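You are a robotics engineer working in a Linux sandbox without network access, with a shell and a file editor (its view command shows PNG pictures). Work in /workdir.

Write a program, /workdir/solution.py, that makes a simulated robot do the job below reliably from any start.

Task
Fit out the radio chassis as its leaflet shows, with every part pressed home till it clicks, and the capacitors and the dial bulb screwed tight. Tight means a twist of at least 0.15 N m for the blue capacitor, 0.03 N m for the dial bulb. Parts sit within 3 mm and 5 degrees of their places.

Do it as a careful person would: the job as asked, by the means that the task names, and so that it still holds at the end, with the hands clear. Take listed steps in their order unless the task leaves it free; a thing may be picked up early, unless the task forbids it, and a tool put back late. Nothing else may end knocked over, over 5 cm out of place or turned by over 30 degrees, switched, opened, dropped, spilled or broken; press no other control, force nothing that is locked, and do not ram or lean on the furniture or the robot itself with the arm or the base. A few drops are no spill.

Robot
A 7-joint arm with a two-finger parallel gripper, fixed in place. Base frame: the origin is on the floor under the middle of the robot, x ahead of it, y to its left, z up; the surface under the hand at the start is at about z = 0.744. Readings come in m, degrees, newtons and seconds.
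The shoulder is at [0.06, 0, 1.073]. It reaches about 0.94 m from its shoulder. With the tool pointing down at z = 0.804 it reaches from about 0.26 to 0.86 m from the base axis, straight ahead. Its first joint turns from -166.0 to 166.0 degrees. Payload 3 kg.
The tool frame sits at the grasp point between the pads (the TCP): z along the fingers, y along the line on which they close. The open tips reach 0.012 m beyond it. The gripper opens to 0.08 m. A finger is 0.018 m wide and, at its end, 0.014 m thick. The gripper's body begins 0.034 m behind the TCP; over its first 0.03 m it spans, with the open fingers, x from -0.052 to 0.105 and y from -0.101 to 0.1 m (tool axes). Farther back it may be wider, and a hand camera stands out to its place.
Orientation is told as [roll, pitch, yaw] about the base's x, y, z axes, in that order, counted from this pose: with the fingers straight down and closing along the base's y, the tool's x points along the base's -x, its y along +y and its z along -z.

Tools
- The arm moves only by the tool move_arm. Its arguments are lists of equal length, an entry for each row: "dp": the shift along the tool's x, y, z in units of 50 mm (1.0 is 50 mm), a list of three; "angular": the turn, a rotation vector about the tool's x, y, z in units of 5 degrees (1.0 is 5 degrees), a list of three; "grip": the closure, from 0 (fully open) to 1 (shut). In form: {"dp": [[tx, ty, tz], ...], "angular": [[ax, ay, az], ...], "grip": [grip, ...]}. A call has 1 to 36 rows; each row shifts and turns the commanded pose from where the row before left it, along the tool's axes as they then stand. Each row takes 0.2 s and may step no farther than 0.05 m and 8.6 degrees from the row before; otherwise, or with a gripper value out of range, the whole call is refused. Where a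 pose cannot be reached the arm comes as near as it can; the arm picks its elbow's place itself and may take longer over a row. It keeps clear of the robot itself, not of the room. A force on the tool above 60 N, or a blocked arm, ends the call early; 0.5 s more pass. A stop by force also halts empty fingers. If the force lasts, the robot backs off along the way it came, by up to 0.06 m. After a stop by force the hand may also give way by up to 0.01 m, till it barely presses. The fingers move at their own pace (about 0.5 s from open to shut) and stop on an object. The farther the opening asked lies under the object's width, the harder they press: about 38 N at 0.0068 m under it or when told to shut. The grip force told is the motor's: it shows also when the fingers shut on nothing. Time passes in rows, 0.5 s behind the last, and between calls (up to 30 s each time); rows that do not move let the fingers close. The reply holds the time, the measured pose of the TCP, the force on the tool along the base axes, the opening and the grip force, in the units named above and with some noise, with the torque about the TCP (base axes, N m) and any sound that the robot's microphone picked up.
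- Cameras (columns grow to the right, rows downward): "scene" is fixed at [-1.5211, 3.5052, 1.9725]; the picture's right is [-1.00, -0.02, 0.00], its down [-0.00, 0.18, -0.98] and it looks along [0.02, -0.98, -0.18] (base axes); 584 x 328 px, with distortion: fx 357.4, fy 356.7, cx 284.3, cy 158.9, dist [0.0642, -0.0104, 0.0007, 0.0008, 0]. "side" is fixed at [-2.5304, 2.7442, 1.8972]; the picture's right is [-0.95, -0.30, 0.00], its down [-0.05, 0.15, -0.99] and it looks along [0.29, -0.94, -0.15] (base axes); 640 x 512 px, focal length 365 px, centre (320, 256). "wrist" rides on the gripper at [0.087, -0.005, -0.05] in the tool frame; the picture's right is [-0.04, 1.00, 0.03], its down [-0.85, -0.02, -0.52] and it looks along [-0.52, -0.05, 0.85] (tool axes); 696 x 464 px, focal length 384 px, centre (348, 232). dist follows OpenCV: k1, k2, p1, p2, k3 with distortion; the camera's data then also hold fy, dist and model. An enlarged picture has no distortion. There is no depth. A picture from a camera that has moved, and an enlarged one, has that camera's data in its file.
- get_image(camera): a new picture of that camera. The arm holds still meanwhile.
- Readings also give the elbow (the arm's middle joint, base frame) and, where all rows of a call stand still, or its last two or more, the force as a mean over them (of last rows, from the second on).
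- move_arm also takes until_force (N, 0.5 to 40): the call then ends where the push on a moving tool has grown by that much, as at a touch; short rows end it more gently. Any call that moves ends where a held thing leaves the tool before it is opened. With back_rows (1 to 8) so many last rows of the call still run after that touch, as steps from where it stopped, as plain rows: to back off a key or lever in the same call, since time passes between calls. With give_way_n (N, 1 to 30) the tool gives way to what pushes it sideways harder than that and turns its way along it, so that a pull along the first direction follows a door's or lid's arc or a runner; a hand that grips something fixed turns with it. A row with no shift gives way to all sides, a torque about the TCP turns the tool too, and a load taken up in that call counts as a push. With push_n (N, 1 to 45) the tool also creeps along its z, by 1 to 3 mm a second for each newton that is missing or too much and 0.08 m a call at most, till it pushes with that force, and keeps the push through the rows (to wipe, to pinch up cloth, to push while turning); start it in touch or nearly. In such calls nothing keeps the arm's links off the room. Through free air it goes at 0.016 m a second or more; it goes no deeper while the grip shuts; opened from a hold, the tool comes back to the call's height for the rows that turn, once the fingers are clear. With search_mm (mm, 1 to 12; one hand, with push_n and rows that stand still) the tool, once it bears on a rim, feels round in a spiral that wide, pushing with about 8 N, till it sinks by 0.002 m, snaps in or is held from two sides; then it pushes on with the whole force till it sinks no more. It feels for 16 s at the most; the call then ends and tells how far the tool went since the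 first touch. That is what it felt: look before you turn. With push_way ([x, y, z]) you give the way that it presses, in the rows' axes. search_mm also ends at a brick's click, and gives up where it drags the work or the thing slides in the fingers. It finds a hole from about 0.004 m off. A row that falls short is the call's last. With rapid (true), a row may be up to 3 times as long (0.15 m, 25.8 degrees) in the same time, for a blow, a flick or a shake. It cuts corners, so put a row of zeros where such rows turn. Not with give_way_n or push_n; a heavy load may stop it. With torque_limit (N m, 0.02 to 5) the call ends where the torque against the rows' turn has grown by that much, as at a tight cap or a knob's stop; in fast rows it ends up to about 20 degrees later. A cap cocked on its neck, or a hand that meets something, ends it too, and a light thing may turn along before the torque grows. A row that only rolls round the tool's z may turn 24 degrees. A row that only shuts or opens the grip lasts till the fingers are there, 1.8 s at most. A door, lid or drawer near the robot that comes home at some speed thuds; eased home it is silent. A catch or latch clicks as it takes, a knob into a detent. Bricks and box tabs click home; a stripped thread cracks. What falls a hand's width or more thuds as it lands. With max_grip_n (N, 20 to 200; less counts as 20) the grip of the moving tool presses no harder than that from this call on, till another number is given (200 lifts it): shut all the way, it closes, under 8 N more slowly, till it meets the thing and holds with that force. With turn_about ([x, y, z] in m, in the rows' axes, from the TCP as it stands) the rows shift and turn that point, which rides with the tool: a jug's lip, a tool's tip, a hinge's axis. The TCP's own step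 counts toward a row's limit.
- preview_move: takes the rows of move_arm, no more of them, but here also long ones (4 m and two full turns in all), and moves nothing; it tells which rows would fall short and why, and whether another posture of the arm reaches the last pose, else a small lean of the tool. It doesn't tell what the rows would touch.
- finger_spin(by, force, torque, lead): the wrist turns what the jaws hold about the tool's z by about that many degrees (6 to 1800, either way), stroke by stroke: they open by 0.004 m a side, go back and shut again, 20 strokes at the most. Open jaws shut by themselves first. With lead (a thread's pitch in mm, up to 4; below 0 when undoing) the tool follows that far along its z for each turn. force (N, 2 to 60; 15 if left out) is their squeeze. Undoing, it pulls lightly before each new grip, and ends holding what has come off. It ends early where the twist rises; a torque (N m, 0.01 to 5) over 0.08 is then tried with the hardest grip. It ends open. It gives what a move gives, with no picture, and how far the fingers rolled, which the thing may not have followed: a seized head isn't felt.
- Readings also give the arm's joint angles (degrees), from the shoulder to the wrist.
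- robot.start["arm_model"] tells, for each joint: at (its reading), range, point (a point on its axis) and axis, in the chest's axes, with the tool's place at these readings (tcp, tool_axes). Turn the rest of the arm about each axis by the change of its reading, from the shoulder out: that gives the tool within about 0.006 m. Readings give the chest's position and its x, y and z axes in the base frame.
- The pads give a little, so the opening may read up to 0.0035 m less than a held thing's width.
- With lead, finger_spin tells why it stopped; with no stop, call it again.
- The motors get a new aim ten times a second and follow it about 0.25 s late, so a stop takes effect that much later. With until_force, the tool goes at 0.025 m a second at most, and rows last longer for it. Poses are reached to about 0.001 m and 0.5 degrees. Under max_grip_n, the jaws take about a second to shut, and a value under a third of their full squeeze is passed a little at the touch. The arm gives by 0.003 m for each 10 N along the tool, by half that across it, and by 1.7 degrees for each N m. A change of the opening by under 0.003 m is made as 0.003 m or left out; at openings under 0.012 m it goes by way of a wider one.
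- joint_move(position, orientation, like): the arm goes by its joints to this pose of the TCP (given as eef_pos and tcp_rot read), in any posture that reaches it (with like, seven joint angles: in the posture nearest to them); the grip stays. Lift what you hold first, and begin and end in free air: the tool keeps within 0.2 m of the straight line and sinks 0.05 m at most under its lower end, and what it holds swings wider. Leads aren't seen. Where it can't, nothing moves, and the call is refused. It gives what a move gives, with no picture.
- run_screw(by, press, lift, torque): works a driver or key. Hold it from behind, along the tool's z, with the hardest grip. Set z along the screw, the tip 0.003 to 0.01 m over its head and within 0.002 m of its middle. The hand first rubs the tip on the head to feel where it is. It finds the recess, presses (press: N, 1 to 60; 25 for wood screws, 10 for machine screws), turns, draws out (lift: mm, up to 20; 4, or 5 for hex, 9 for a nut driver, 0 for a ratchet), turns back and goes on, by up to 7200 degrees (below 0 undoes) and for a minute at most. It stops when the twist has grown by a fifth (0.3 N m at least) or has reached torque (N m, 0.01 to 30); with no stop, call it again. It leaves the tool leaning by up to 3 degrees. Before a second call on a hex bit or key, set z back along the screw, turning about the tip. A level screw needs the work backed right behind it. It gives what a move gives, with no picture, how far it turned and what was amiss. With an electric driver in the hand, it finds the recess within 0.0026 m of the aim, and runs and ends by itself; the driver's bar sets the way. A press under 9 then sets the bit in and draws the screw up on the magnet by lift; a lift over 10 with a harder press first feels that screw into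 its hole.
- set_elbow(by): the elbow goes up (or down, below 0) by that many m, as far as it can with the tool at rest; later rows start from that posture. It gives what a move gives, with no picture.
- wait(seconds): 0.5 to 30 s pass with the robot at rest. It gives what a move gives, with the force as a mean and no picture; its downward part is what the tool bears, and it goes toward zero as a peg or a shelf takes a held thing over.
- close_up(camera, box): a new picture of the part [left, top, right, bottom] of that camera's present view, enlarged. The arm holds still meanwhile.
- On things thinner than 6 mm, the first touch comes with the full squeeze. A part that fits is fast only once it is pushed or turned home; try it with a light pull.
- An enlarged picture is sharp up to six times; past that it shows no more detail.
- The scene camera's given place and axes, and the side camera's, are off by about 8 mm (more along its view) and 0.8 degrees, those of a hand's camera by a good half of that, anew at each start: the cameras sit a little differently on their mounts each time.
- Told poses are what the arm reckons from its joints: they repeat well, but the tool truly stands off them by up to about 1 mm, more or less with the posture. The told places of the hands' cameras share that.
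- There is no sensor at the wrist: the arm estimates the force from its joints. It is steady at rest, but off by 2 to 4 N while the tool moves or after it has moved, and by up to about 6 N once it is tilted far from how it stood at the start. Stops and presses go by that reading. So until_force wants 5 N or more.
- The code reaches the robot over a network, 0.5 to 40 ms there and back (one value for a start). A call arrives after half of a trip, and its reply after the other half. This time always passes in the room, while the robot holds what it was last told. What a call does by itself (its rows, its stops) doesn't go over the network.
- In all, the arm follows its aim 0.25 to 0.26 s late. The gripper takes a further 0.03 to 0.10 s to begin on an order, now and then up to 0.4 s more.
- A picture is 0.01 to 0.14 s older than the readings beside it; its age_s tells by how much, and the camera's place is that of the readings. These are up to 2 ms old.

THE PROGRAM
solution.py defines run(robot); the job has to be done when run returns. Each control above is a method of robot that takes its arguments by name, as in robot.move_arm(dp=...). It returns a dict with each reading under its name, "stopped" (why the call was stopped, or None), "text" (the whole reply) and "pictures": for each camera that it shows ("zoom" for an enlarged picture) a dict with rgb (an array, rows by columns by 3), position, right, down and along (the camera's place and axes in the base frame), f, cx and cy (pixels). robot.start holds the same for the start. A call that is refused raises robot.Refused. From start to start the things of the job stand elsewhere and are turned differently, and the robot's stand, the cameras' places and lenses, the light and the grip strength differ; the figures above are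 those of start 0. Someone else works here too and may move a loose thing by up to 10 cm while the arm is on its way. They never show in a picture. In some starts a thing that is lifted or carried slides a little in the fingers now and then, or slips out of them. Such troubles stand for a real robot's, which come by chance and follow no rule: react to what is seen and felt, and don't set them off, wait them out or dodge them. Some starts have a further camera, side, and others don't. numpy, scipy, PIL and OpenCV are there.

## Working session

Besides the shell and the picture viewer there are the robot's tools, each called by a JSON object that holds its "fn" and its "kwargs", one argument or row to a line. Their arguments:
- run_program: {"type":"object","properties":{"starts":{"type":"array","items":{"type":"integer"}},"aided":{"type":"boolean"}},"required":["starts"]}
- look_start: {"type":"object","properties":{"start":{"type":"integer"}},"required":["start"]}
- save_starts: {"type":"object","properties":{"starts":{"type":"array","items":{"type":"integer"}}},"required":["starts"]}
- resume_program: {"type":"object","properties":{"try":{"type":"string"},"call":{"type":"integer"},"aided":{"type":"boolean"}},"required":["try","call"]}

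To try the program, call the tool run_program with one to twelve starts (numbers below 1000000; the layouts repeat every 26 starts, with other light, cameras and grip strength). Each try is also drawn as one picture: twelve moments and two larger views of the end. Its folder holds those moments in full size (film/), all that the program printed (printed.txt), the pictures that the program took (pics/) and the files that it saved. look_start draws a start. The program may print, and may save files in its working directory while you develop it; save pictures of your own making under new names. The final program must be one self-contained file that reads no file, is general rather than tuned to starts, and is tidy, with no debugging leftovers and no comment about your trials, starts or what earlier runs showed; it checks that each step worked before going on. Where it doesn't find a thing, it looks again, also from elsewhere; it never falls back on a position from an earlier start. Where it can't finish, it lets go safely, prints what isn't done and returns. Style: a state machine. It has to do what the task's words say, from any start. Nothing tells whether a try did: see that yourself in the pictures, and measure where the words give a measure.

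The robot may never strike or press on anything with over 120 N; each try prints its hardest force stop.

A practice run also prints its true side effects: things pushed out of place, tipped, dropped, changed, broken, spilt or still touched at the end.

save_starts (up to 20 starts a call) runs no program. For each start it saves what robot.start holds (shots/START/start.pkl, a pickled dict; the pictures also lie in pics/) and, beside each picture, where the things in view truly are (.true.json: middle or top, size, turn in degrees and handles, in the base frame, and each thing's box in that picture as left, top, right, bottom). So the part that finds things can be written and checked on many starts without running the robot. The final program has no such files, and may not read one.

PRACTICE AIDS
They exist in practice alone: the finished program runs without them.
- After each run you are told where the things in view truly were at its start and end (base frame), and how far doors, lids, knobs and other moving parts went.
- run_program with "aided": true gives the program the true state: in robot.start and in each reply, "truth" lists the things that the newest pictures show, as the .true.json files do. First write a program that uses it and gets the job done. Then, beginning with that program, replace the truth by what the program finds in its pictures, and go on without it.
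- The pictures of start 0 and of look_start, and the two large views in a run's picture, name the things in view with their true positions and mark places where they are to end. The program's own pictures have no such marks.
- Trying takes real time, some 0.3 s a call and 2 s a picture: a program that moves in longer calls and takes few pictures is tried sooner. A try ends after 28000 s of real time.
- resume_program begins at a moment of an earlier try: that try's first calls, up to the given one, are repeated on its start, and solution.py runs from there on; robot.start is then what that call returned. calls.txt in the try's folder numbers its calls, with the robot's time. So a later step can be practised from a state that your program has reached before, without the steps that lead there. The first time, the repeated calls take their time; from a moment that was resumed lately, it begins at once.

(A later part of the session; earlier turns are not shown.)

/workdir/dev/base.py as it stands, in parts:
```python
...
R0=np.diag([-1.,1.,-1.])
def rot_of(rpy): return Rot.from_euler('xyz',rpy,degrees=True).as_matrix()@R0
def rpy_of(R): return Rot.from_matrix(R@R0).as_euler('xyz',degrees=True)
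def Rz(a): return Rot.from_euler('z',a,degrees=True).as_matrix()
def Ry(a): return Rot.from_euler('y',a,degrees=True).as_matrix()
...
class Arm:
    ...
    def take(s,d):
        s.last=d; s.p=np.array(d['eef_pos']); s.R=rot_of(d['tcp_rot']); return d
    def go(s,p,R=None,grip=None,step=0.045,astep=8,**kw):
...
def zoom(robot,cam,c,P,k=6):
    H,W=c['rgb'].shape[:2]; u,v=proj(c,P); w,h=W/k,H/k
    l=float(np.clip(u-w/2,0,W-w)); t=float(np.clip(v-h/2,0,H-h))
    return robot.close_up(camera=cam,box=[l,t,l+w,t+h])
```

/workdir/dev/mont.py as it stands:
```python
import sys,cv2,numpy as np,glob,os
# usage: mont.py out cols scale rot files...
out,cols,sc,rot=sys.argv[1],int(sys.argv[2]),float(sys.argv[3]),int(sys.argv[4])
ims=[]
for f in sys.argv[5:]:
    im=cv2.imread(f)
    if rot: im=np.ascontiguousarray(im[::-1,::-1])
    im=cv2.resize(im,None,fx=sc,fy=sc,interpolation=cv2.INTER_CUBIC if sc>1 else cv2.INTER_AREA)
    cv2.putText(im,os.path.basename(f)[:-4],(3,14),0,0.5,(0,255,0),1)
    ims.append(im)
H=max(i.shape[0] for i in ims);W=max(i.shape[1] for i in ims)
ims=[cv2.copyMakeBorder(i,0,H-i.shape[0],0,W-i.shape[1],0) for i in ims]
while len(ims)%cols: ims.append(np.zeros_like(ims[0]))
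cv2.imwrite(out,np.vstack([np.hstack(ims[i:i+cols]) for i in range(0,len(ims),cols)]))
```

{"fn": "run_program", "kwargs": {
  "starts": [0],
  "aided": true
}}

```text
start 0: the program ran to its end; ended at 110 s after 63 calls; force stops 0; side effects: none; picture: runs/004_start0/film.png
truly, at the start (base frame, m): radio chassis middle [0.62, -0.012, 0.793], turned -87.0 degrees; gold valve middle [0.763, 0.106, 0.76], turned -32.0 degrees; grey valve middle [0.785, 0.258, 0.76], turned -124.0 degrees; screening can middle [0.841, -0.391, 0.76], turned -166.0 degrees; screening can middle [0.796, -0.159, 0.76], turned 119.0 degrees; screening can middle [0.808, -0.281, 0.76], turned -112.0 degrees; blue capacitor middle [0.595, -0.441, 0.758], turned 78.0 degrees; blue capacitor middle [0.468, -0.083, 0.758], turned -139.0 degrees; dial bulb middle [0.439, -0.382, 0.751], turned 152.0 degrees; white fuse middle [0.664, -0.266, 0.772], turned 95.0 degrees; black aerial rod middle [0.715, -0.262, 0.772], turned 95.0 degrees; parts holder middle [0.613, -0.27, 0.759], turned -85.0 degrees
truly, at the end (base frame, m): radio chassis middle [0.62, -0.012, 0.793], turned -87.0 degrees; red valve middle [0.452, 0.067, 0.76], turned 167.0 degrees; gold valve middle [0.763, 0.106, 0.76], turned -32.0 degrees; grey valve middle [0.785, 0.258, 0.76], turned -124.0 degrees; small glass valve middle [0.524, 0.195, 0.78], turned 4.0 degrees; screening can middle [0.841, -0.391, 0.76], turned -166.0 degrees; screening can middle [0.796, -0.159, 0.76], turned 119.0 degrees; screening can middle [0.808, -0.281, 0.76], turned -112.0 degrees; copper coil middle [0.76, 0.012, 0.76], turned 158.0 degrees; blue capacitor middle [0.595, -0.441, 0.758], turned 78.0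 degrees; blue capacitor middle [0.468, -0.083, 0.758], turned -139.0 degrees; dial bulb middle [0.439, -0.382, 0.751], turned 152.0 degrees; white fuse middle [0.664, -0.266, 0.772], turned 95.0 degrees; black aerial rod middle [0.715, -0.262, 0.772], turned 95.0 degrees; parts holder middle [0.613, -0.27, 0.759], turned -85.0 degrees
-30.0]
chest position: [-0.0, -0.0, 1.073]
chest axes: [[1.0, 0.0, 0.0], [0.0, 1.0, 0.0], [0.0, 0.0, 1.0]]
stopped in row 16: the force on the tool changed by as much as was asked; the commanded pose now lies on the row's line, as far along as the tool got
back30 [0.3603, -0.2343, 0.7597] 0.0157 [0.0, 29.7, -0.3] [0.9, 0.3, 2.9] [-0.01, -0.21, 0.02] stopped in row 11: the force on the tool changed by as much as was asked; the commanded pose now lies on the row's line, as far along as the tool got [34.3, 49.4, -56.9, 137.9, 38.8, 50.5, -57.0] 53.0 1.0
back40 [0.3601, -0.2354, 0.7595] 0.0155 [0.1, 40.0, 0.1] [-1.1, -0.4, 2.2] [0.02, -0.1, -0.08] stopped in row 11: the force on the tool changed by as much as was asked; the commanded pose now lies on the row's line, as far along as the tool got [33.3, 54.6, -56.4, 131.5, 31.7, 60.4, -52.3] 59.4 1.0
back45 [0.3603, -0.2348, 0.7593] 0.0153 [0.0, 45.0, 0.1] [0.2, -0.4, 1.7] [-0.09, -0.26, 0.1] stopped in row 11: the force on the tool changed by as much as was asked; the commanded pose now lies on the row's line, as far along as the tool got [32.1, 56.4, -55.4, 128.4, 28.0, 64.8, -49.8] 65.9 1.0
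back45 [0.3627, -0.2275, 0.8533] 0.1093 [2.0, 0.0, 175.8] [1.0, 1.1, 1.3] [-0.18, -0.03, 0.24] None [123.8, 1.0, -160.7, 160.8, -4.2, 19.2, -208.8] 81.7 1.7
back50 [0.4104, -0.2273, 0.8993] 0.1553 [3.4, 4.3, 175.4] [1.3, 1.8, 1.7] [-0.2, 0.08, -0.04] None [130.2, 5.2, -162.4, 156.4, 1.4, 23.2, -208.8] 88.6 1.2
back55 [0.446, -0.2266, 0.9319] 0.1879 [3.9, 8.9, 175.0] [2.4, 0.8, 0.9] [-0.12, 0.16, 0.09] None [133.2, 6.8, -163.0, 153.1, 5.3, 23.8, -209.0] 95.8 1.0
back60 [0.4726, -0.2262, 0.9554] 0.2114 [4.7, 13.5, 175.1] [1.2, 1.3, 0.9] [-0.09, -0.11, 0.0] None [135.2, 7.5, -163.2, 151.2, 8.1, 21.9, -209.5] 102.3 0.9
clock: 102.3
eef_pos: [0.4726, -0.2262, 0.9554]
tcp_rot: [4.7, 13.5, 175.1]
ft_force: [1.2, 1.3, 0.9]
wrist_torque: [-0.09, -0.11, 0.0]
grip_width: 0.04
finger_force: 0.0
joint angles: [135.2, 7.5, -163.2, 151.2, 8.1, 21.9, -209.5]
elbow: [0.1031, -0.009, 1.3969]
out of reach, approached as far as the arm can: row 11 (row 11: joint 3, 7 at its end (1 is at the shoulder); short by 0.005 m and 1.0 degrees)
joints allow a turn about the tool's z of: [360.0, 0.0]
chest position: [-0.0, -0.0, 1.073]
chest axes: [[1.0, 0.0, 0.0], [0.0, 1.0, 0.0], [0.0, 0.0, 1.0]]
back70 [0.5259, -0.225, 1.0037] 0.2597 [6.2, 22.5, 175.3] [1.5, 0.9, 2.0] [0.04, 0.26, -0.17] None [137.5, 7.5, -162.3, 146.3, 12.4, 18.0, -209.6] 108.3 0.8
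```

```bash
cd /workdir; grep -E "^(vert|cam)" runs/004_start0/printed.txt | sed 's/stopped in row.*got//' ; P=runs/004_start0/pics; ls $P; python3 dev/mont.py pics/m.png 2 1.3 0 $P/0*zoom.png
```

```text
vert [0.4199, -0.2346, 0.7569] 0.0129 [0.0, 0.0, 0.0] [0.8, 1.2, 3.8] [-0.09, 0.01, -0.01]  [1.5, 27.5, -25.6, 144.2, 48.0, 15.6, -68.4] 5.2 0.9
cam15 [0.4499, -0.2357, 0.7588] 0.0148 [0.1, -15.0, 0.2] [2.1, 1.2, 1.2] [-0.13, 0.32, 0.04]  [124.8, -28.6, -164.2, 148.6, -19.3, -7.9, -22.7] 14.1 1.4
cam20 [0.4491, -0.2346, 0.7592] 0.0152 [0.0, -20.0, -0.2] [2.0, 0.8, 0.7] [-0.08, 0.24, 0.11]  [112.6, -32.9, -145.5, 150.0, 20.9, -14.9, -60.6] 21.4 1.3
cam25 [0.4506, -0.2351, 0.7596] 0.0156 [0.0, -25.0, -0.2] [1.2, 0.9, 1.1] [-0.13, 0.27, -0.09]  [95.9, -45.0, -126.6, 147.5, 44.3, -24.3, -90.7] 28.6 1.4
cam30 [0.4506, -0.2348, 0.7595] 0.0155 [0.0, -30.2, 0.2] [1.4, 2.0, 0.8] [-0.18, 0.18, -0.01]  [124.3, -29.7, -155.3, 133.4, 134.6, 7.8, -170.4] 36.2 1.5
cam45 [0.4501, -0.2353, 0.7766] 0.0326 [-0.1, -44.5, 0.2] [2.3, 1.7, -0.1] [-0.1, 0.27, -0.19]  [102.6, -30.1, -141.3, 139.6, 139.6, 20.5, -185.8] 45.0 1.6
000_scene.json
000_scene.png
000_side.json
000_side.png
000_wrist.json
000_wrist.png
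001_zoom.json
001_zoom.png
002_zoom.json
002_zoom.png
033_zoom.json
033_zoom.png
074_zoom.json
074_zoom.png
```

View /workdir/pics/m.png

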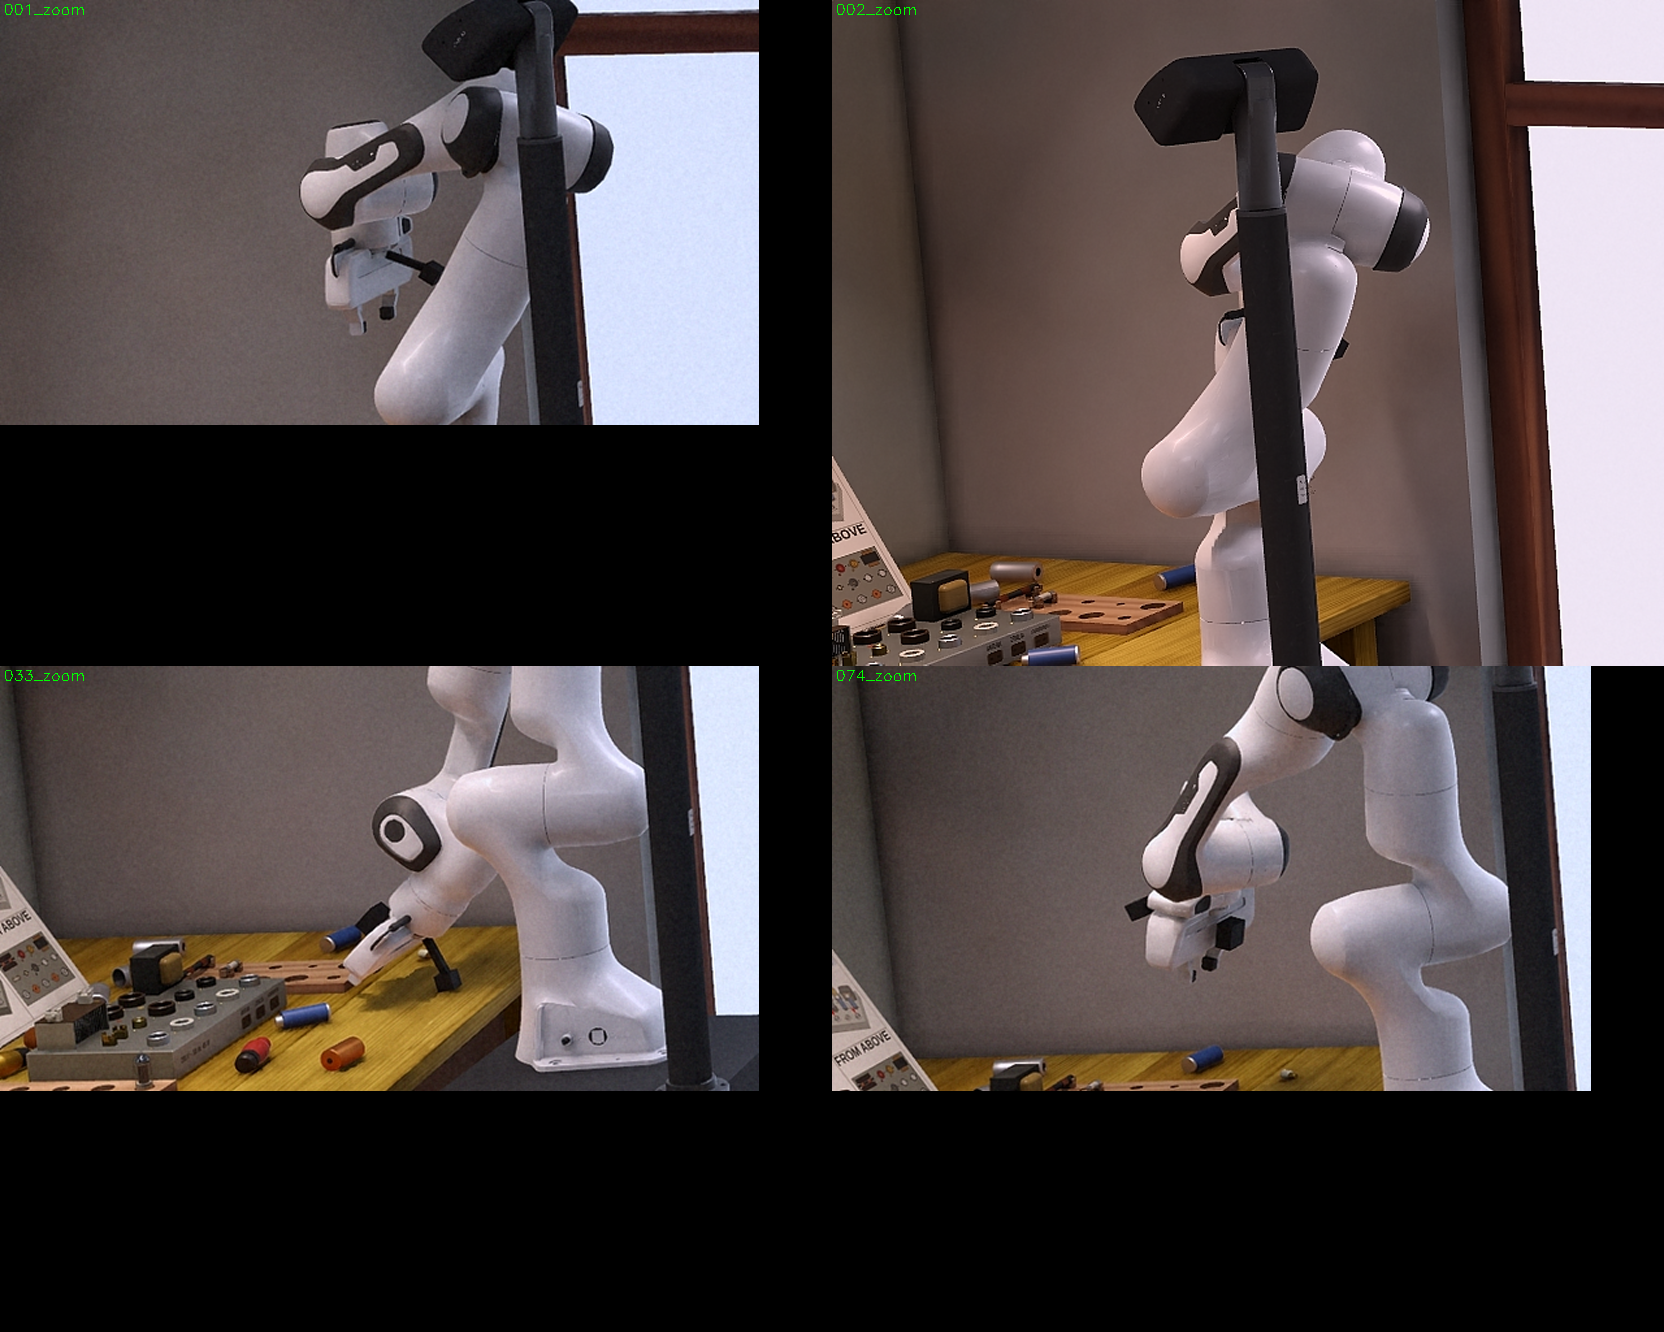

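```bash
cd /workdir; cat >> dev/base.py <<'E'
class Kin:
    def __init__(s,start):
        m=start['arm_model']; c=np.array(start['chest position'])
        s.q0=np.radians(m['at']); s.lo,s.hi=np.radians(m['range']).T
        s.pt=np.array(m['point'])+c; ax=np.array(m['axis']); s.ax=ax/np.linalg.norm(ax,axis=1)[:,None]
        s.tcp=np.array(m['tcp'])+c; s.R=np.array(m['tool_axes']).T
        s.K=np.array([np.cross(np.eye(3),a) for a in s.ax]); s.KK=s.K@s.K
    def fk(s,q):
        n=len(q); R=np.tile(np.eye(3),(n,1,1)); t=np.zeros((n,3)); P=[];A=[]
        for j in range(7):
            p=R@s.pt[j]+t; P.append(p); A.append(R@s.ax[j])
            d=(q[:,j]-s.q0[j])[:,None,None]
            R=R@(np.eye(3)+np.sin(d)*s.K[j]+(1-np.cos(d))*s.KK[j]); t=p-R@s.pt[j]
        return R@s.tcp+t,R@s.R,np.stack(P,1),np.stack(A,1)
    def solve(s,p,R,q,it=40,pull=0.15):
        q=q.copy(); mid=(s.lo+s.hi)/2; half=(s.hi-s.lo)/2
        for i in range(it):
            t,Rc,P,A=s.fk(q)
            e=np.hstack([p-t,0.3*Rot.from_matrix(R@Rc.transpose(0,2,1)).as_rotvec()])
            J=np.concatenate([np.cross(A,t[:,None]-P),0.3*A],2).transpose(0,2,1)
            u=(q-mid)/half; g=-u**5; g[:,2]-=0.6*q[:,2]; g*=pull*(i<it-6)
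            r=e-(J@g[...,None])[...,0]
            dq=g+(J.transpose(0,2,1)@np.linalg.solve(J@J.transpose(0,2,1)+1e-4*np.eye(6),r[...,None]))[...,0]
            dq/=np.maximum(1,np.abs(dq).max(1)/0.35)[:,None]
            q=np.clip(q+dq,s.lo+0.02,s.hi-0.02)
        return q,np.linalg.norm(e,axis=1)
    def best(s,p,R):
        b=np.arctan2(p[1],p[0]-0.06)
        Q=np.array([[b,0.4,0,1.9,j5,0.9,j7] for j5 in(-1.2,0,1.2) for j7 in(-3,-1.5,0,1.4)])
        q,e=s.solve(np.tile(p,(len(Q),1)),np.tile(R,(len(Q),1,1)),Q)
        u=(2*q-s.lo-s.hi)/(s.hi-s.lo); c=(u**6).sum(1)+0.3*q[:,2]**2+1000*e
        i=np.argmin(c); return q[i],e[i]
def jgo(a,p,R):
    if not hasattr(a,'kin'): a.kin=Kin(a.r.start)
    q,e=a.kin.best(np.array(p,float),R)
    if e>0.002: print('unreachable',p,e); return None
    try: d=a.take(a.r.joint_move(position=list(map(float,p)),orientation=rpy_of(R).tolist(),like=np.degrees(q).tolist()))
    except a.r.Refused as x: print('refused',x); return None
    a.cp=np.array(p,float); a.cR=R; d['like']=np.degrees(q).round(1)
    return d
def mount(start):
    c=start['pictures']['wrist']; R=rot_of(start['tcp_rot'])
    return R.T@(c['position']-start['eef_pos']), R.T@np.stack([c['right'],c['down'],c['along']],1)
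def view(m,target,dist,az,lean=0,roll=0):
    """camera looks at target; picture's down points to azimuth az+roll; view leans by lean toward az"""
    C=Rz(az)@Ry(-lean)@Rz(roll)@np.array([[0,1,0],[1,0,0],[0,0,-1.]])
    R=Rot.from_matrix(C@m[1].T).as_matrix()
    return np.array(target)-dist*C[:,2]-R@m[0],R
def snap(a):
    a.r.wait(seconds=0.5); d=a.r.get_image(camera='wrist'); return d['pictures']['wrist'],d.get('truth')
E
cat dev/base.py > solution.py; cat >> solution.py <<'E'
import time
def run(robot):
    a=Arm(robot); P=robot.start['pictures']; m=mount(robot.start)
    def probe(xy,R,z0,name):
        d=jgo(a,[*xy,0.88],R); print(d['like'],d['joint angles'],d['clock']); a.go([*xy,z0],R)
        d=a.go([*xy,0.74],R,step=0.004,until_force=6)
        print(name,round(d['eef_pos'][2]-0.744,4),d['wrist_torque'],d['joint angles'],d['clock'])
        if name in('back60','back75'): zoom(robot,'scene',P['scene'],a.p+[0,0,.05]);
        a.go([*xy,0.88],R)
    a.grip=0.5
    for t in (50,55,60,65,70,75,80): probe([0.36,-0.17],Rz(-90)@Ry(t)@R0,0.744+0.07,'back%d'%t)
    for t in (35,40,50,60): probe([0.36,-0.17],Rz(90)@Ry(-t)@R0,0.744+0.09,'cam%d'%t)
    a.go([0.4,-0.1,1.0],grip=0)
    S=[]
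    for nm,c in [('red',[0.452, 0.067, 0.76]),('glass',[0.467, 0.314, 0.754]),('coil',[0.332, 0.068, 0.76]),('cap',[0.468, -0.083, 0.758]),('bulb',[0.439, -0.382, 0.751]),('can',[0.808, -0.281, 0.76]),('fuse',[0.664, -0.266, 0.772]),('rod',[0.715, -0.262, 0.772])]:
        b=np.degrees(np.arctan2(c[1],c[0]))
        for az,lean in ((b,0 if c[0]<0.6 else 15),(b+70,45),(b-70,45)):
            if jgo(a,*view(m,c,0.27,az,lean)) is None: continue
            t=time.time(); w,tr=snap(a); t1=time.time(); z=zoom(robot,'wrist',w,c,4 if nm not in('bulb','fuse') else 6)['pictures']['zoom']; S.append((nm,w,z,tr)); t2=time.time()
    print(t1-t,t2-t1)
    pickle.dump(S,open('parts.pkl','wb'))
E
```

```text
(no output)
```

{"fn": "run_program", "kwargs": {
  "starts": [0],
  "aided": true
}}

```text
start 0: the program ran to its end; ended at 179 s after 131 calls; force stops 0; side effects: none; picture: runs/005_start0/film.png
truly, at the start (base frame, m): radio chassis middle [0.62, -0.012, 0.793], turned -87.0 degrees; gold valve middle [0.763, 0.106, 0.76], turned -32.0 degrees; grey valve middle [0.785, 0.258, 0.76], turned -124.0 degrees; screening can middle [0.841, -0.391, 0.76], turned -166.0 degrees; screening can middle [0.796, -0.159, 0.76], turned 119.0 degrees; screening can middle [0.808, -0.281, 0.76], turned -112.0 degrees; blue capacitor middle [0.595, -0.441, 0.758], turned 78.0 degrees; blue capacitor middle [0.468, -0.083, 0.758], turned -139.0 degrees; dial bulb middle [0.439, -0.382, 0.751], turned 152.0 degrees; white fuse middle [0.664, -0.266, 0.772], turned 95.0 degrees; black aerial rod middle [0.715, -0.262, 0.772], turned 95.0 degrees; parts holder middle [0.613, -0.27, 0.759], turned -85.0 degrees
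truly, at the end (base frame, m): radio chassis middle [0.62, -0.012, 0.793], turned -87.0 degrees; grey valve middle [0.785, 0.258, 0.76], turned -124.0 degrees; screening can middle [0.841, -0.391, 0.76], turned -166.0 degrees; screening can middle [0.796, -0.159, 0.76], turned 119.0 degrees; screening can middle [0.808, -0.281, 0.76], turned -112.0 degrees; blue capacitor middle [0.595, -0.441, 0.758], turned 78.0 degrees; dial bulb middle [0.439, -0.382, 0.751], turned 152.0 degrees; white fuse middle [0.664, -0.266, 0.772], turned 95.0 degrees; black aerial rod middle [0.715, -0.262, 0.772], turned 95.0 degrees; parts holder middle [0.613, -0.27, 0.759], turned -85.0 degrees; radio leaflet middle [0.93, -0.005, 0.883], turned -85.0 degrees; valve holder middle [0.624, 0.226, 0.752], turned -88.0 degrees
[-44.4   8.5  -1.3 142.8  34.3  72.6  20.5] [-42.7, 8.6, -2.9, 142.8, 34.4, 72.7, 20.3] 2.2
back50 0.0155 [0.0, 0.12, 0.11] [-42.2, 28.3, -1.7, 137.9, 40.3, 60.6, 10.8] 6.8
[-45.8  11.5  -1.4 140.2  35.1  77.3  19.1] [-42.4, 11.5, -4.6, 140.1, 35.4, 77.6, 19.0] 8.8
back55 0.0171 [-0.12, 0.04, 0.21] [-44.1, 30.5, -1.4, 135.3, 39.5, 65.7, 10.6] 13.5
[-47.   14.7  -1.4 137.7  35.7  82.   17.9] [-44.7, 14.5, -3.6, 137.7, 36.1, 82.1, 17.5] 15.5
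back60 0.0228 [-0.15, 0.19, 0.22] [-45.8, 32.4, -1.3, 132.7, 39.0, 71.5, 10.1] 19.7
[-48.1  17.8  -1.5 135.2  36.3  86.6  16.8] [-46.4, 17.8, -3.1, 135.2, 36.7, 86.8, 16.6] 21.7
back65 0.0285 [0.01, 0.0, 0.21] [-45.9, 34.5, -2.4, 130.0, 39.2, 77.5, 9.7] 25.7
[-49.1  21.1  -1.5 132.7  36.9  91.1  15.9] [-46.7, 21.1, -3.9, 132.6, 37.5, 91.5, 15.6] 27.7
back70 0.0341 [0.03, 0.06, -0.05] [-47.9, 36.7, -1.7, 127.3, 38.6, 83.0, 9.8] 31.4
[-50.   24.3  -1.5 130.2  37.5  95.5  15.2] [-48.7, 24.3, -2.8, 130.2, 37.7, 95.7, 15.0] 33.4
back75 0.039 [0.01, 0.04, 0.11] [-48.2, 39.0, -2.4, 124.7, 38.8, 88.3, 9.4] 36.7
[-51.3  27.6  -1.  127.9  37.9  99.8  14.6] [-49.3, 27.6, -3.2, 127.8, 38.5, 100.4, 13.8] 38.7
back80 0.044 [-0.04, 0.03, 0.24] [-50.1, 41.5, -1.4, 122.2, 38.6, 93.3, 9.3] 41.9
[ -40.4    0.2   -0.2  150.4   30.9   58.  -153.9] [-43.2, 0.2, 2.5, 150.4, 31.1, 58.1, -154.1] 47.7
cam35 0.0159 [-0.07, 0.18, 0.13] [-39.4, 21.6, 1.3, 146.3, 40.6, 43.0, -165.7] 53.4
[ -42.9    2.8    0.5  147.9   32.2   62.9 -156. ] [-39.9, 2.7, -2.5, 147.9, 32.2, 62.9, -156.0] 55.4
cam40 0.0242 [0.01, 0.19, -0.01] [-39.8, 22.0, -0.5, 144.2, 40.0, 49.8, -166.3] 60.6
[ -48.1    8.5    2.4  142.8   33.8   72.3 -159.2] [-47.6, 8.5, 1.7, 142.9, 34.1, 72.4, -159.5] 62.7
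cam50 0.042 [-0.13, 0.14, 0.25] [-46.9, 23.6, 2.5, 139.9, 37.3, 61.7, -166.1] 67.0
[ -52.5   14.6    4.   137.8   34.8   81.3 -161.2] [-49.1, 14.7, 0.7, 137.7, 35.3, 81.8, -161.6] 69.1
cam60 0.0603 [0.01, 0.13, 0.11] [-51.2, 26.3, 3.6, 135.2, 36.0, 73.4, -165.8] 72.4
unreachable [ 0.3080362  -0.0245217   0.92283338] 0.0740397528473545
unreachable [0.29088554 0.15427936 0.92283338] 0.0333386602099058
unreachable [ 0.81049767 -0.27112263  0.94853497] 0.051209402562190504
1.0773184299468994 0.4634511470794678
```

{"fn": "save_starts", "kwargs": {
  "starts": [26,27,52]
}}

```text
shots/26: start.pkl, pics/000_scene.true.json, pics/000_wrist.true.json, pics/000_side.true.json
shots/27: start.pkl, pics/000_scene.true.json, pics/000_wrist.true.json, pics/000_side.true.json
shots/52: start.pkl, pics/000_scene.true.json, pics/000_wrist.true.json, pics/000_side.true.json
```

```bash
cd /workdir; python3 - <<'E'
import json,pickle,cv2,numpy as np
for s in (26,52,27):
    print(s,[(t['name'][:9],t['centre'],t['yaw'],t['size'][2]) for t in json.load(open(f'shots/{s}/pics/000_wrist.true.json'))['things']][:8])
S=pickle.load(open('runs/005_start0/parts.pkl','rb'))
ims=[cv2.resize(z['rgb'][::-1,::-1,::-1],(464,309),interpolation=cv2.INTER_AREA) for n,w,z,t in S]
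while len(ims)%4: ims.append(ims[0]*0)
cv2.imwrite('pics/m.png',np.vstack([np.hstack(ims[i:i+4]) for i in range(0,len(ims),4)]))
E
```

```text
26 [('radio cha', [0.62, -0.012, 0.793], -87.0, 0.097), ('red valve', [0.452, 0.068, 0.76], 167.0, 0.082), ('gold valv', [0.762, 0.104, 0.76], -32.0, 0.082), ('grey valv', [0.785, 0.256, 0.76], -124.0, 0.082), ('screening', [0.841, -0.391, 0.76], -166.0, 0.064), ('screening', [0.796, -0.159, 0.76], 119.0, 0.064), ('screening', [0.808, -0.281, 0.76], -112.0, 0.064), ('copper co', [0.76, 0.012, 0.76], 158.0, 0.06)]
52 [('radio cha', [0.62, -0.012, 0.793], -87.0, 0.097), ('red valve', [0.451, 0.068, 0.76], 167.0, 0.082), ('gold valv', [0.763, 0.105, 0.76], -32.0, 0.082), ('grey valv', [0.785, 0.257, 0.76], -124.0, 0.082), ('small gla', [0.524, 0.195, 0.78], 4.0, 0.056), ('screening', [0.841, -0.391, 0.76], -166.0, 0.064), ('screening', [0.796, -0.159, 0.76], 119.0, 0.064), ('screening', [0.808, -0.281, 0.76], -112.0, 0.064)]
27 [('radio cha', [0.648, 0.054, 0.794], -73.0, 0.096), ('red valve', [0.771, 0.373, 0.761], -130.0, 0.081), ('grey valv', [0.504, 0.276, 0.761], -106.0, 0.081), ('small gla', [0.47, 0.177, 0.755], -34.0, 0.056), ('small gla', [0.553, 0.425, 0.755], -1.0, 0.056), ('small gla', [0.476, 0.129, 0.755], -20.0, 0.056), ('copper co', [0.315, 0.233, 0.76], -84.0, 0.06), ('copper co', [0.655, 0.274, 0.783], 139.0, 0.06)]
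```

View /workdir/pics/m.png

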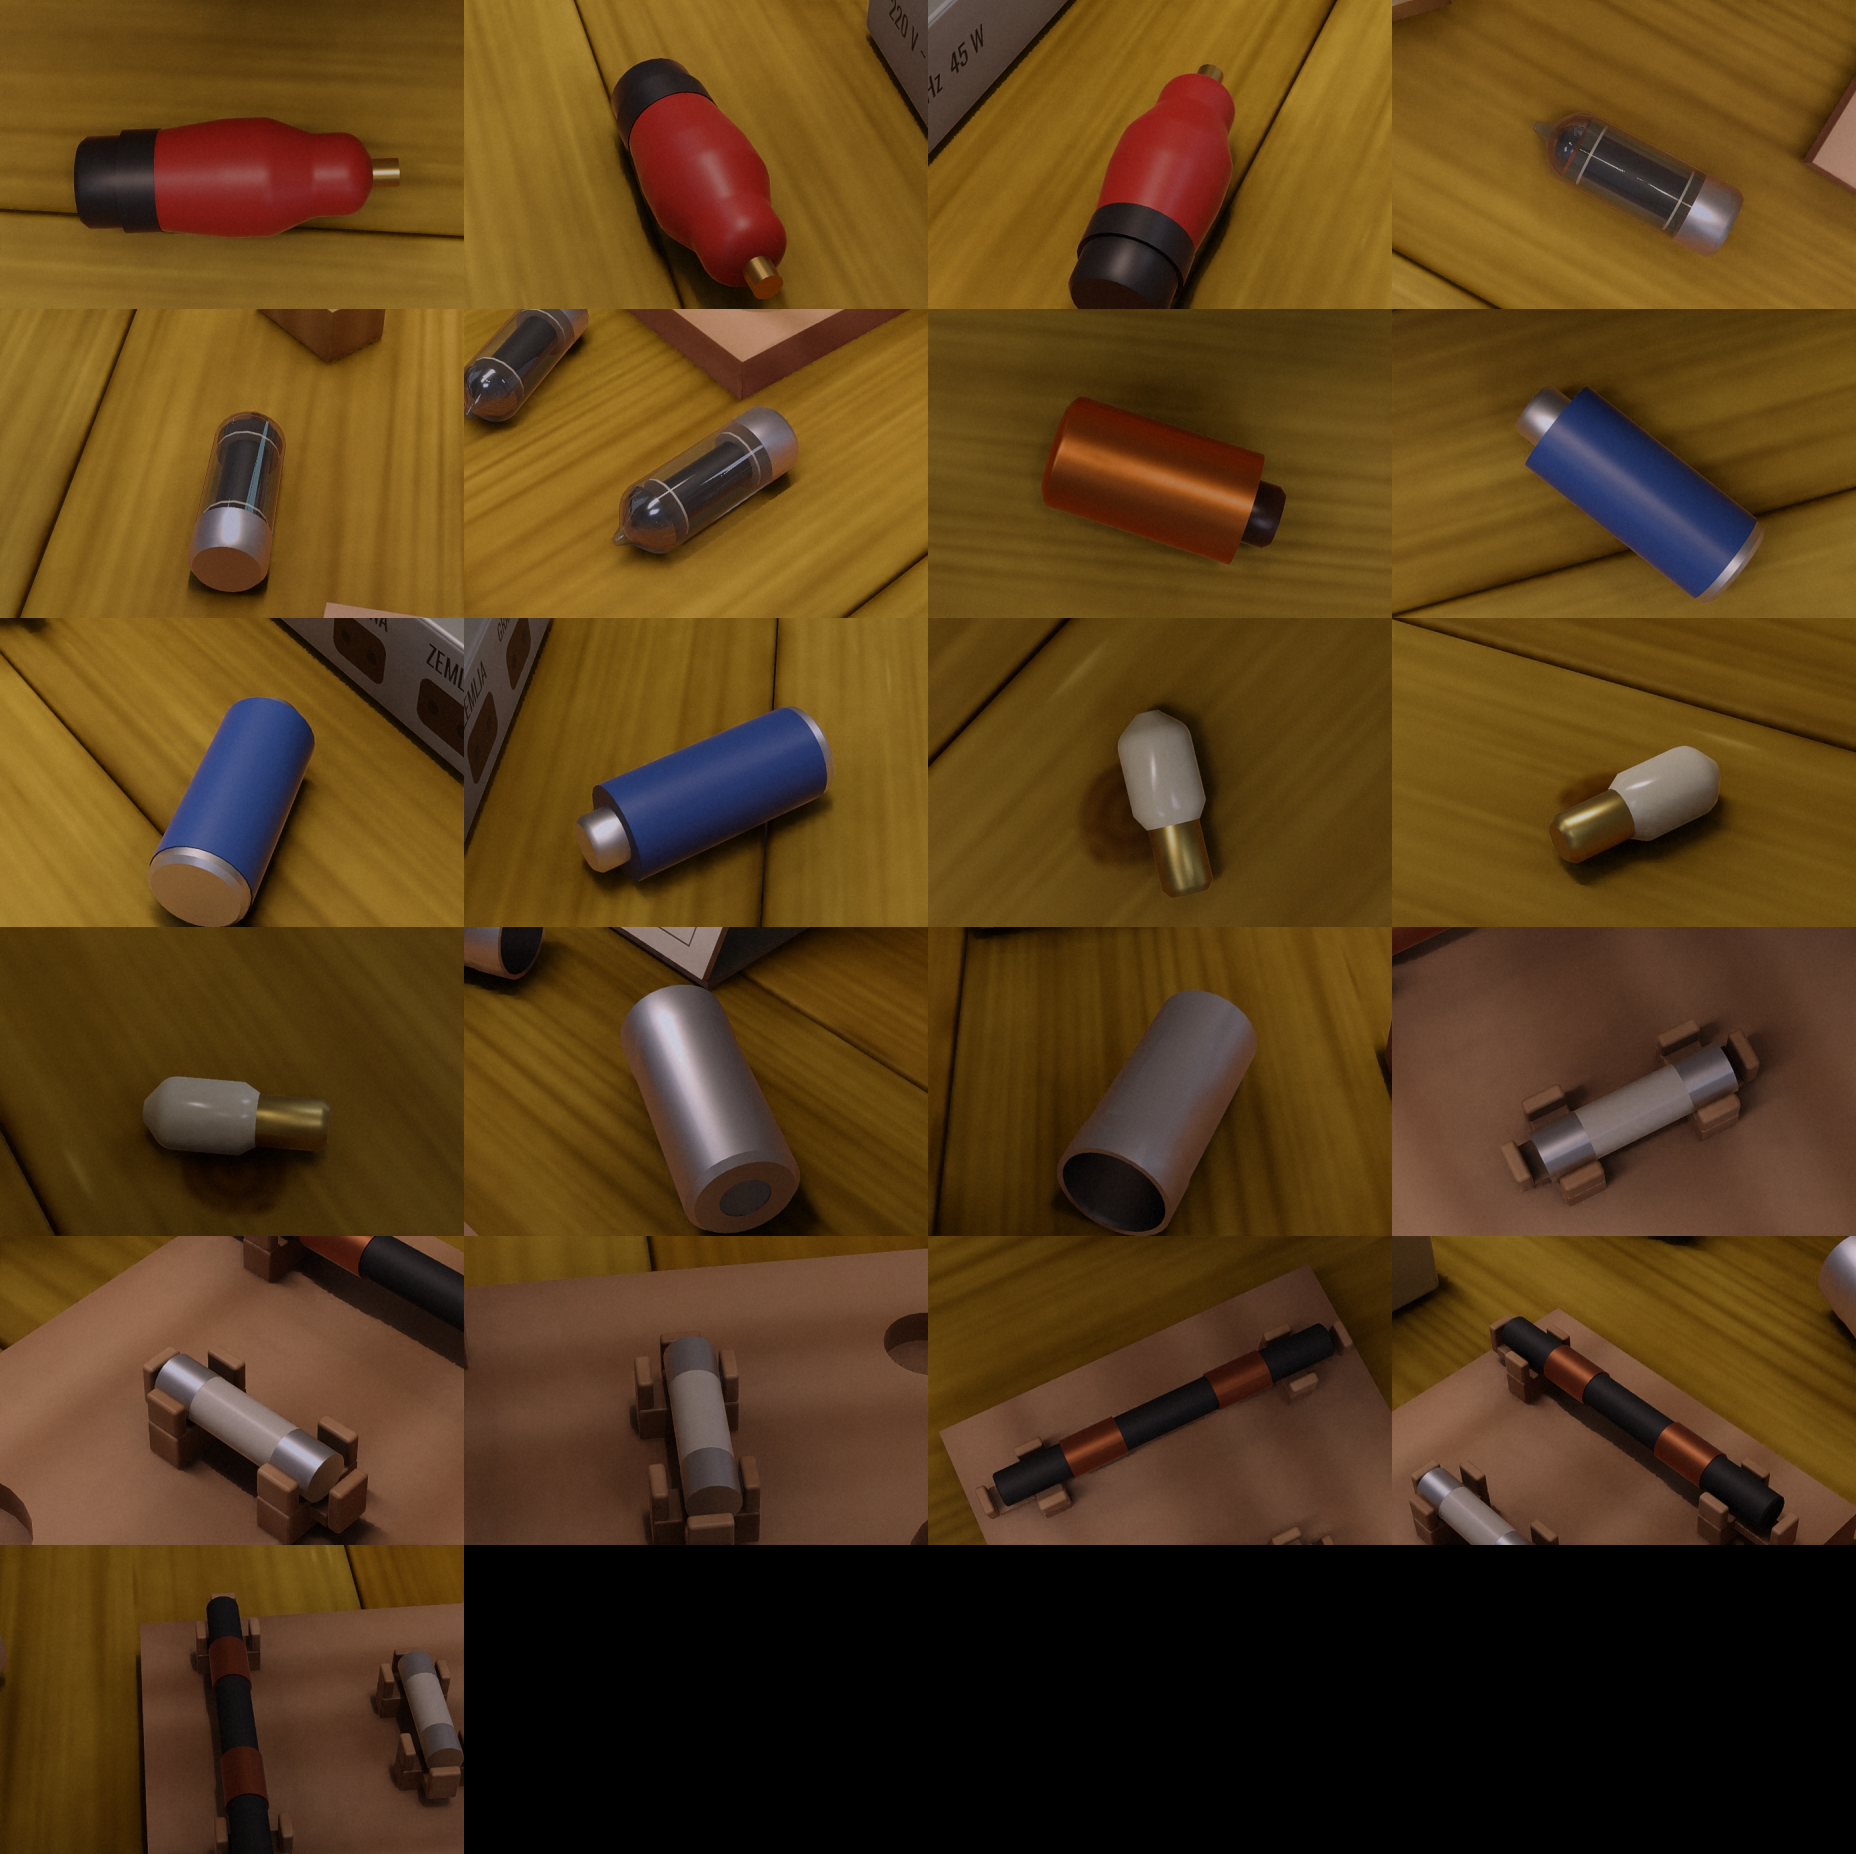

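```bash
cd /workdir; cat dev/base.py > solution.py; cat >> solution.py <<'E'
def run(robot):
    a=Arm(robot); m=mount(robot.start); S=[]; T={}
    def note(tr):
        for t in tr:
            if not any(k[0]==t['name'] and np.linalg.norm(np.array(k[1])-t['centre'])<0.01 for k in T): T[(t['name'],tuple(t['centre']))]=t
    def shot(tag,*v):
        d=jgo(a,*view(m,*v))
        if d is None: return
        d=robot.wait(seconds=0.5); g=robot.get_image(camera='wrist'); w=g['pictures']['wrist']; note(g['truth'])
        S.append(dict(tag=tag,pic=w,p=d['eef_pos'],rpy=d['tcp_rot'],q=d['joint angles'],truth=g['truth'])); return w
    def pol(r,b,z=0.74): return np.array([0.06+r*np.cos(np.radians(b)),r*np.sin(np.radians(b)),z])
    note(robot.start['truth'])
    for b in (-70,-35,0,35,70): shot('over',pol(0.55,b),0.6,b,22)
    ch=[t for k,t in T.items() if k[0]=='radio chassis'][0]; c=np.array(ch['centre']); c[2]-=0.01
    b=np.degrees(np.arctan2(c[1],c[0]-0.06))
    for az,lean,roll in ((0,10,0),(0,35,0),(90,25,0),(90,20,-90),(-90,20,90),(-90,25,0),(180,15,0),(0,10,180)):
        shot('cal',c,0.27,b+az,lean,roll)
    for r,n,lean,sg in ((0.36,5,0,1),(0.56,7,5,-1),(0.76,8,18,1)):
        for i in range(n)[::sg]:
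            bb=b+np.degrees((i-(n-1)/2)*0.16/r)
            shot('grid',pol(r,bb),0.42,bb,lean)
    lf=[t for k,t in T.items() if k[0]=='radio leaflet']
    if lf:
        w=shot('leaf',lf[0]['centre'],0.5,lf[0]['yaw']+90,50)
        if w is not None: S.append(dict(tag='leafz',pic=zoom(robot,'wrist',w,lf[0]['centre'],1.7)['pictures']['zoom']))
    st={k:v for k,v in robot.start.items() if k!='pictures'}; st['pictures']={'wrist':robot.start['pictures']['wrist']}
    pickle.dump(dict(S=S,T=list(T.values()),start=st),open('survey.pkl','wb'))
E
```

```text
(no output)
```

{"fn": "run_program", "kwargs": {
  "starts": [0,1,2,3],
  "aided": true
}}

```text
start 0: the program ran to its end; ended at 106 s after 103 calls; force stops 1, the hardest at 88 N; side effects: none; picture: runs/007_start0/film.png
truly, at the start (base frame, m): radio chassis middle [0.62, -0.012, 0.793], turned -87.0 degrees; gold valve middle [0.763, 0.106, 0.76], turned -32.0 degrees; grey valve middle [0.785, 0.258, 0.76], turned -124.0 degrees; screening can middle [0.841, -0.391, 0.76], turned -166.0 degrees; screening can middle [0.796, -0.159, 0.76], turned 119.0 degrees; screening can middle [0.808, -0.281, 0.76], turned -112.0 degrees; blue capacitor middle [0.595, -0.441, 0.758], turned 78.0 degrees; blue capacitor middle [0.468, -0.083, 0.758], turned -139.0 degrees; dial bulb middle [0.439, -0.382, 0.751], turned 152.0 degrees; white fuse middle [0.664, -0.266, 0.772], turned 95.0 degrees; black aerial rod middle [0.715, -0.262, 0.772], turned 95.0 degrees; parts holder middle [0.613, -0.27, 0.759], turned -85.0 degrees
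truly, at the end (base frame, m): radio chassis middle [0.62, -0.012, 0.793], turned -87.0 degrees; gold valve middle [0.763, 0.106, 0.76], turned -32.0 degrees; grey valve middle [0.785, 0.258, 0.76], turned -124.0 degrees; screening can middle [0.841, -0.391, 0.76], turned -166.0 degrees; screening can middle [0.796, -0.159, 0.76], turned 119.0 degrees; screening can middle [0.808, -0.281, 0.76], turned -112.0 degrees; copper coil middle [0.76, 0.012, 0.76], turned 158.0 degrees; radio leaflet middle [0.93, -0.005, 0.883], turned -85.0 degrees

start 1: the program ran to its end; ended at 102 s after 103 calls; force stops 0; side effects: none; picture: runs/007_start1/film.png
truly, at the start (base frame, m): radio chassis middle [0.648, 0.054, 0.794], turned -73.0 degrees; gold valve middle [0.779, 0.137, 0.761], turned -118.0 degrees; small glass valve middle [0.476, 0.129, 0.755], turned -20.0 degrees; screening can middle [0.614, -0.304, 0.761], turned -6.0 degrees; screening can middle [0.412, -0.221, 0.761], turned -68.0 degrees; screening can middle [0.81, -0.292, 0.761], turned -158.0 degrees; blue capacitor middle [0.481, -0.071, 0.759], turned 140.0 degrees; blue capacitor middle [0.721, -0.336, 0.759], turned 153.0 degrees; dial bulb middle [0.42, -0.141, 0.752], turned 154.0 degrees; white fuse middle [0.714, -0.183, 0.772], turned 96.0 degrees; black aerial rod middle [0.764, -0.178, 0.773], turned 96.0 degrees; parts holder middle [0.662, -0.188, 0.76], turned -84.0 degrees
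truly, at the end (base frame, m): radio chassis middle [0.648, 0.054, 0.794], turned -73.0 degrees; red valve middle [0.77, 0.373, 0.761], turned -130.0 degrees; gold valve middle [0.779, 0.137, 0.761], turned -118.0 degrees; screening can middle [0.81, -0.292, 0.761], turned -158.0 degrees; copper coil middle [0.655, 0.274, 0.783], turned 139.0 degrees; white fuse middle [0.714, -0.183, 0.772], turned 96.0 degrees; black aerial rod middle [0.764, -0.178, 0.773], turned 96.0 degrees; radio leaflet middle [0.926, 0.094, 0.878], turned -82.0 degrees

start 2: the program ran to its end; ended at 105 s after 97 calls; force stops 6, the hardest at 158 N; side effects: none; picture: runs/007_start2/film.png
truly, at the start (base frame, m): radio chassis middle [0.42, 0.546, 0.782], turned -48.0 degrees; red valve middle [0.26, 0.486, 0.748], turned -114.0 degrees; grey valve middle [0.201, 0.717, 0.782], turned -166.0 degrees; gold valve middle [0.084, 0.72, 0.748], turned -59.0 degrees; small glass valve middle [0.441, 0.748, 0.742], turned 46.0 degrees; small glass valve middle [0.123, 0.656, 0.742], turned 176.0 degrees; small glass valve middle [0.126, 0.749, 0.742], turned -30.0 degrees; screening can middle [0.402, 0.257, 0.748], turned 83.0 degrees; screening can middle [0.777, 0.309, 0.748], turned -117.0 degrees; screening can middle [0.618, 0.573, 0.748], turned 141.0 degrees; copper coil middle [0.14, 0.507, 0.747], turned 161.0 degrees; copper coil middle [0.154, 0.787, 0.747], turned -75.0 degrees; blue capacitor middle [0.656, 0.23, 0.745], turned -19.0 degrees; blue capacitor middle [0.518, 0.386, 0.745], turned 52.0 degrees; dial bulb middle [0.367, 0.38, 0.738], turned -2.0 degrees; white fuse middle [0.672, 0.413, 0.76], turned 136.0 degrees
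truly, at the end (base frame, m): radio chassis middle [0.42, 0.546, 0.782], turned -48.0 degrees; red valve middle [0.26, 0.486, 0.748], turned -114.0 degrees; grey valve middle [0.201, 0.717, 0.782], turned -166.0 degrees; small glass valve middle [0.441, 0.748, 0.742], turned 46.0 degrees; screening can middle [0.777, 0.309, 0.748], turned -117.0 degrees; screening can middle [0.618, 0.573, 0.748], turned 141.0 degrees; white fuse middle [0.672, 0.413, 0.76], turned 136.0 degrees; black aerial rod middle [0.709, 0.45, 0.76], turned 136.0 degrees
unreachable [0.49602654 0.54965031 0.94688258] 0.033320169718423956
unreachable [0.39017282 0.61944397 0.94547507] 0.035196125758727416

start 3: the program ran to its end; ended at 101 s after 97 calls; force stops 2, the hardest at 319 N; side effects: none; picture: runs/007_start3/film.png
truly, at the start (base frame, m): radio chassis middle [0.504, 0.47, 0.781], turned -52.0 degrees; grey valve middle [0.198, 0.568, 0.747], turned 131.0 degrees; screening can middle [0.699, 0.137, 0.747], turned -61.0 degrees; screening can middle [0.542, 0.131, 0.747], turned -74.0 degrees; screening can middle [0.7, 0.452, 0.747], turned -162.0 degrees; copper coil middle [0.279, 0.654, 0.77], turned -111.0 degrees; copper coil middle [0.219, 0.718, 0.746], turned 40.0 degrees; blue capacitor middle [0.747, 0.192, 0.744], turned 146.0 degrees; blue capacitor middle [0.493, 0.211, 0.744], turned 130.0 degrees; dial bulb middle [0.849, 0.274, 0.737], turned -87.0 degrees; white fuse middle [0.727, 0.344, 0.759], turned 139.0 degrees; black aerial rod middle [0.761, 0.384, 0.759], turned 139.0 degrees
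truly, at the end (base frame, m): radio chassis middle [0.504, 0.47, 0.781], turned -52.0 degrees; grey valve middle [0.198, 0.568, 0.747], turned 131.0 degrees; small glass valve middle [0.343, 0.801, 0.741], turned -177.0 degrees; small glass valve middle [0.396, 0.691, 0.768], turned 63.0 degrees; screening can middle [0.7, 0.452, 0.747], turned -162.0 degrees; copper coil middle [0.279, 0.654, 0.77], turned -111.0 degrees; copper coil middle [0.219, 0.718, 0.746], turned 40.0 degrees; dial bulb middle [0.849, 0.274, 0.737], turned -87.0 degrees; white fuse middle [0.727, 0.344, 0.759], turned 139.0 degrees; black aerial rod middle [0.761, 0.384, 0.759], turned 139.0 degrees; radio leaflet middle [0.735, 0.639, 0.859], turned -43.0 degrees
unreachable [0.57978784 0.46351525 0.93947389] 0.0295733489255773
unreachable [0.49093993 0.54744816 0.93833355] 0.033243360768376334
```

```bash
df -h /workdir; du -sh /workdir/runs/*
```

```text
Filesystem      Size  Used Avail Use% Mounted on
/dev/vda        252G  1.8G   80G   3% /
1.4M	/workdir/runs/002_start1
12M	/workdir/runs/003_start0
7.2M	/workdir/runs/004_start0
65M	/workdir/runs/005_start0
57M	/workdir/runs/007_start0
57M	/workdir/runs/007_start1
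54M	/workdir/runs/007_start2
51M	/workdir/runs/007_start3
```

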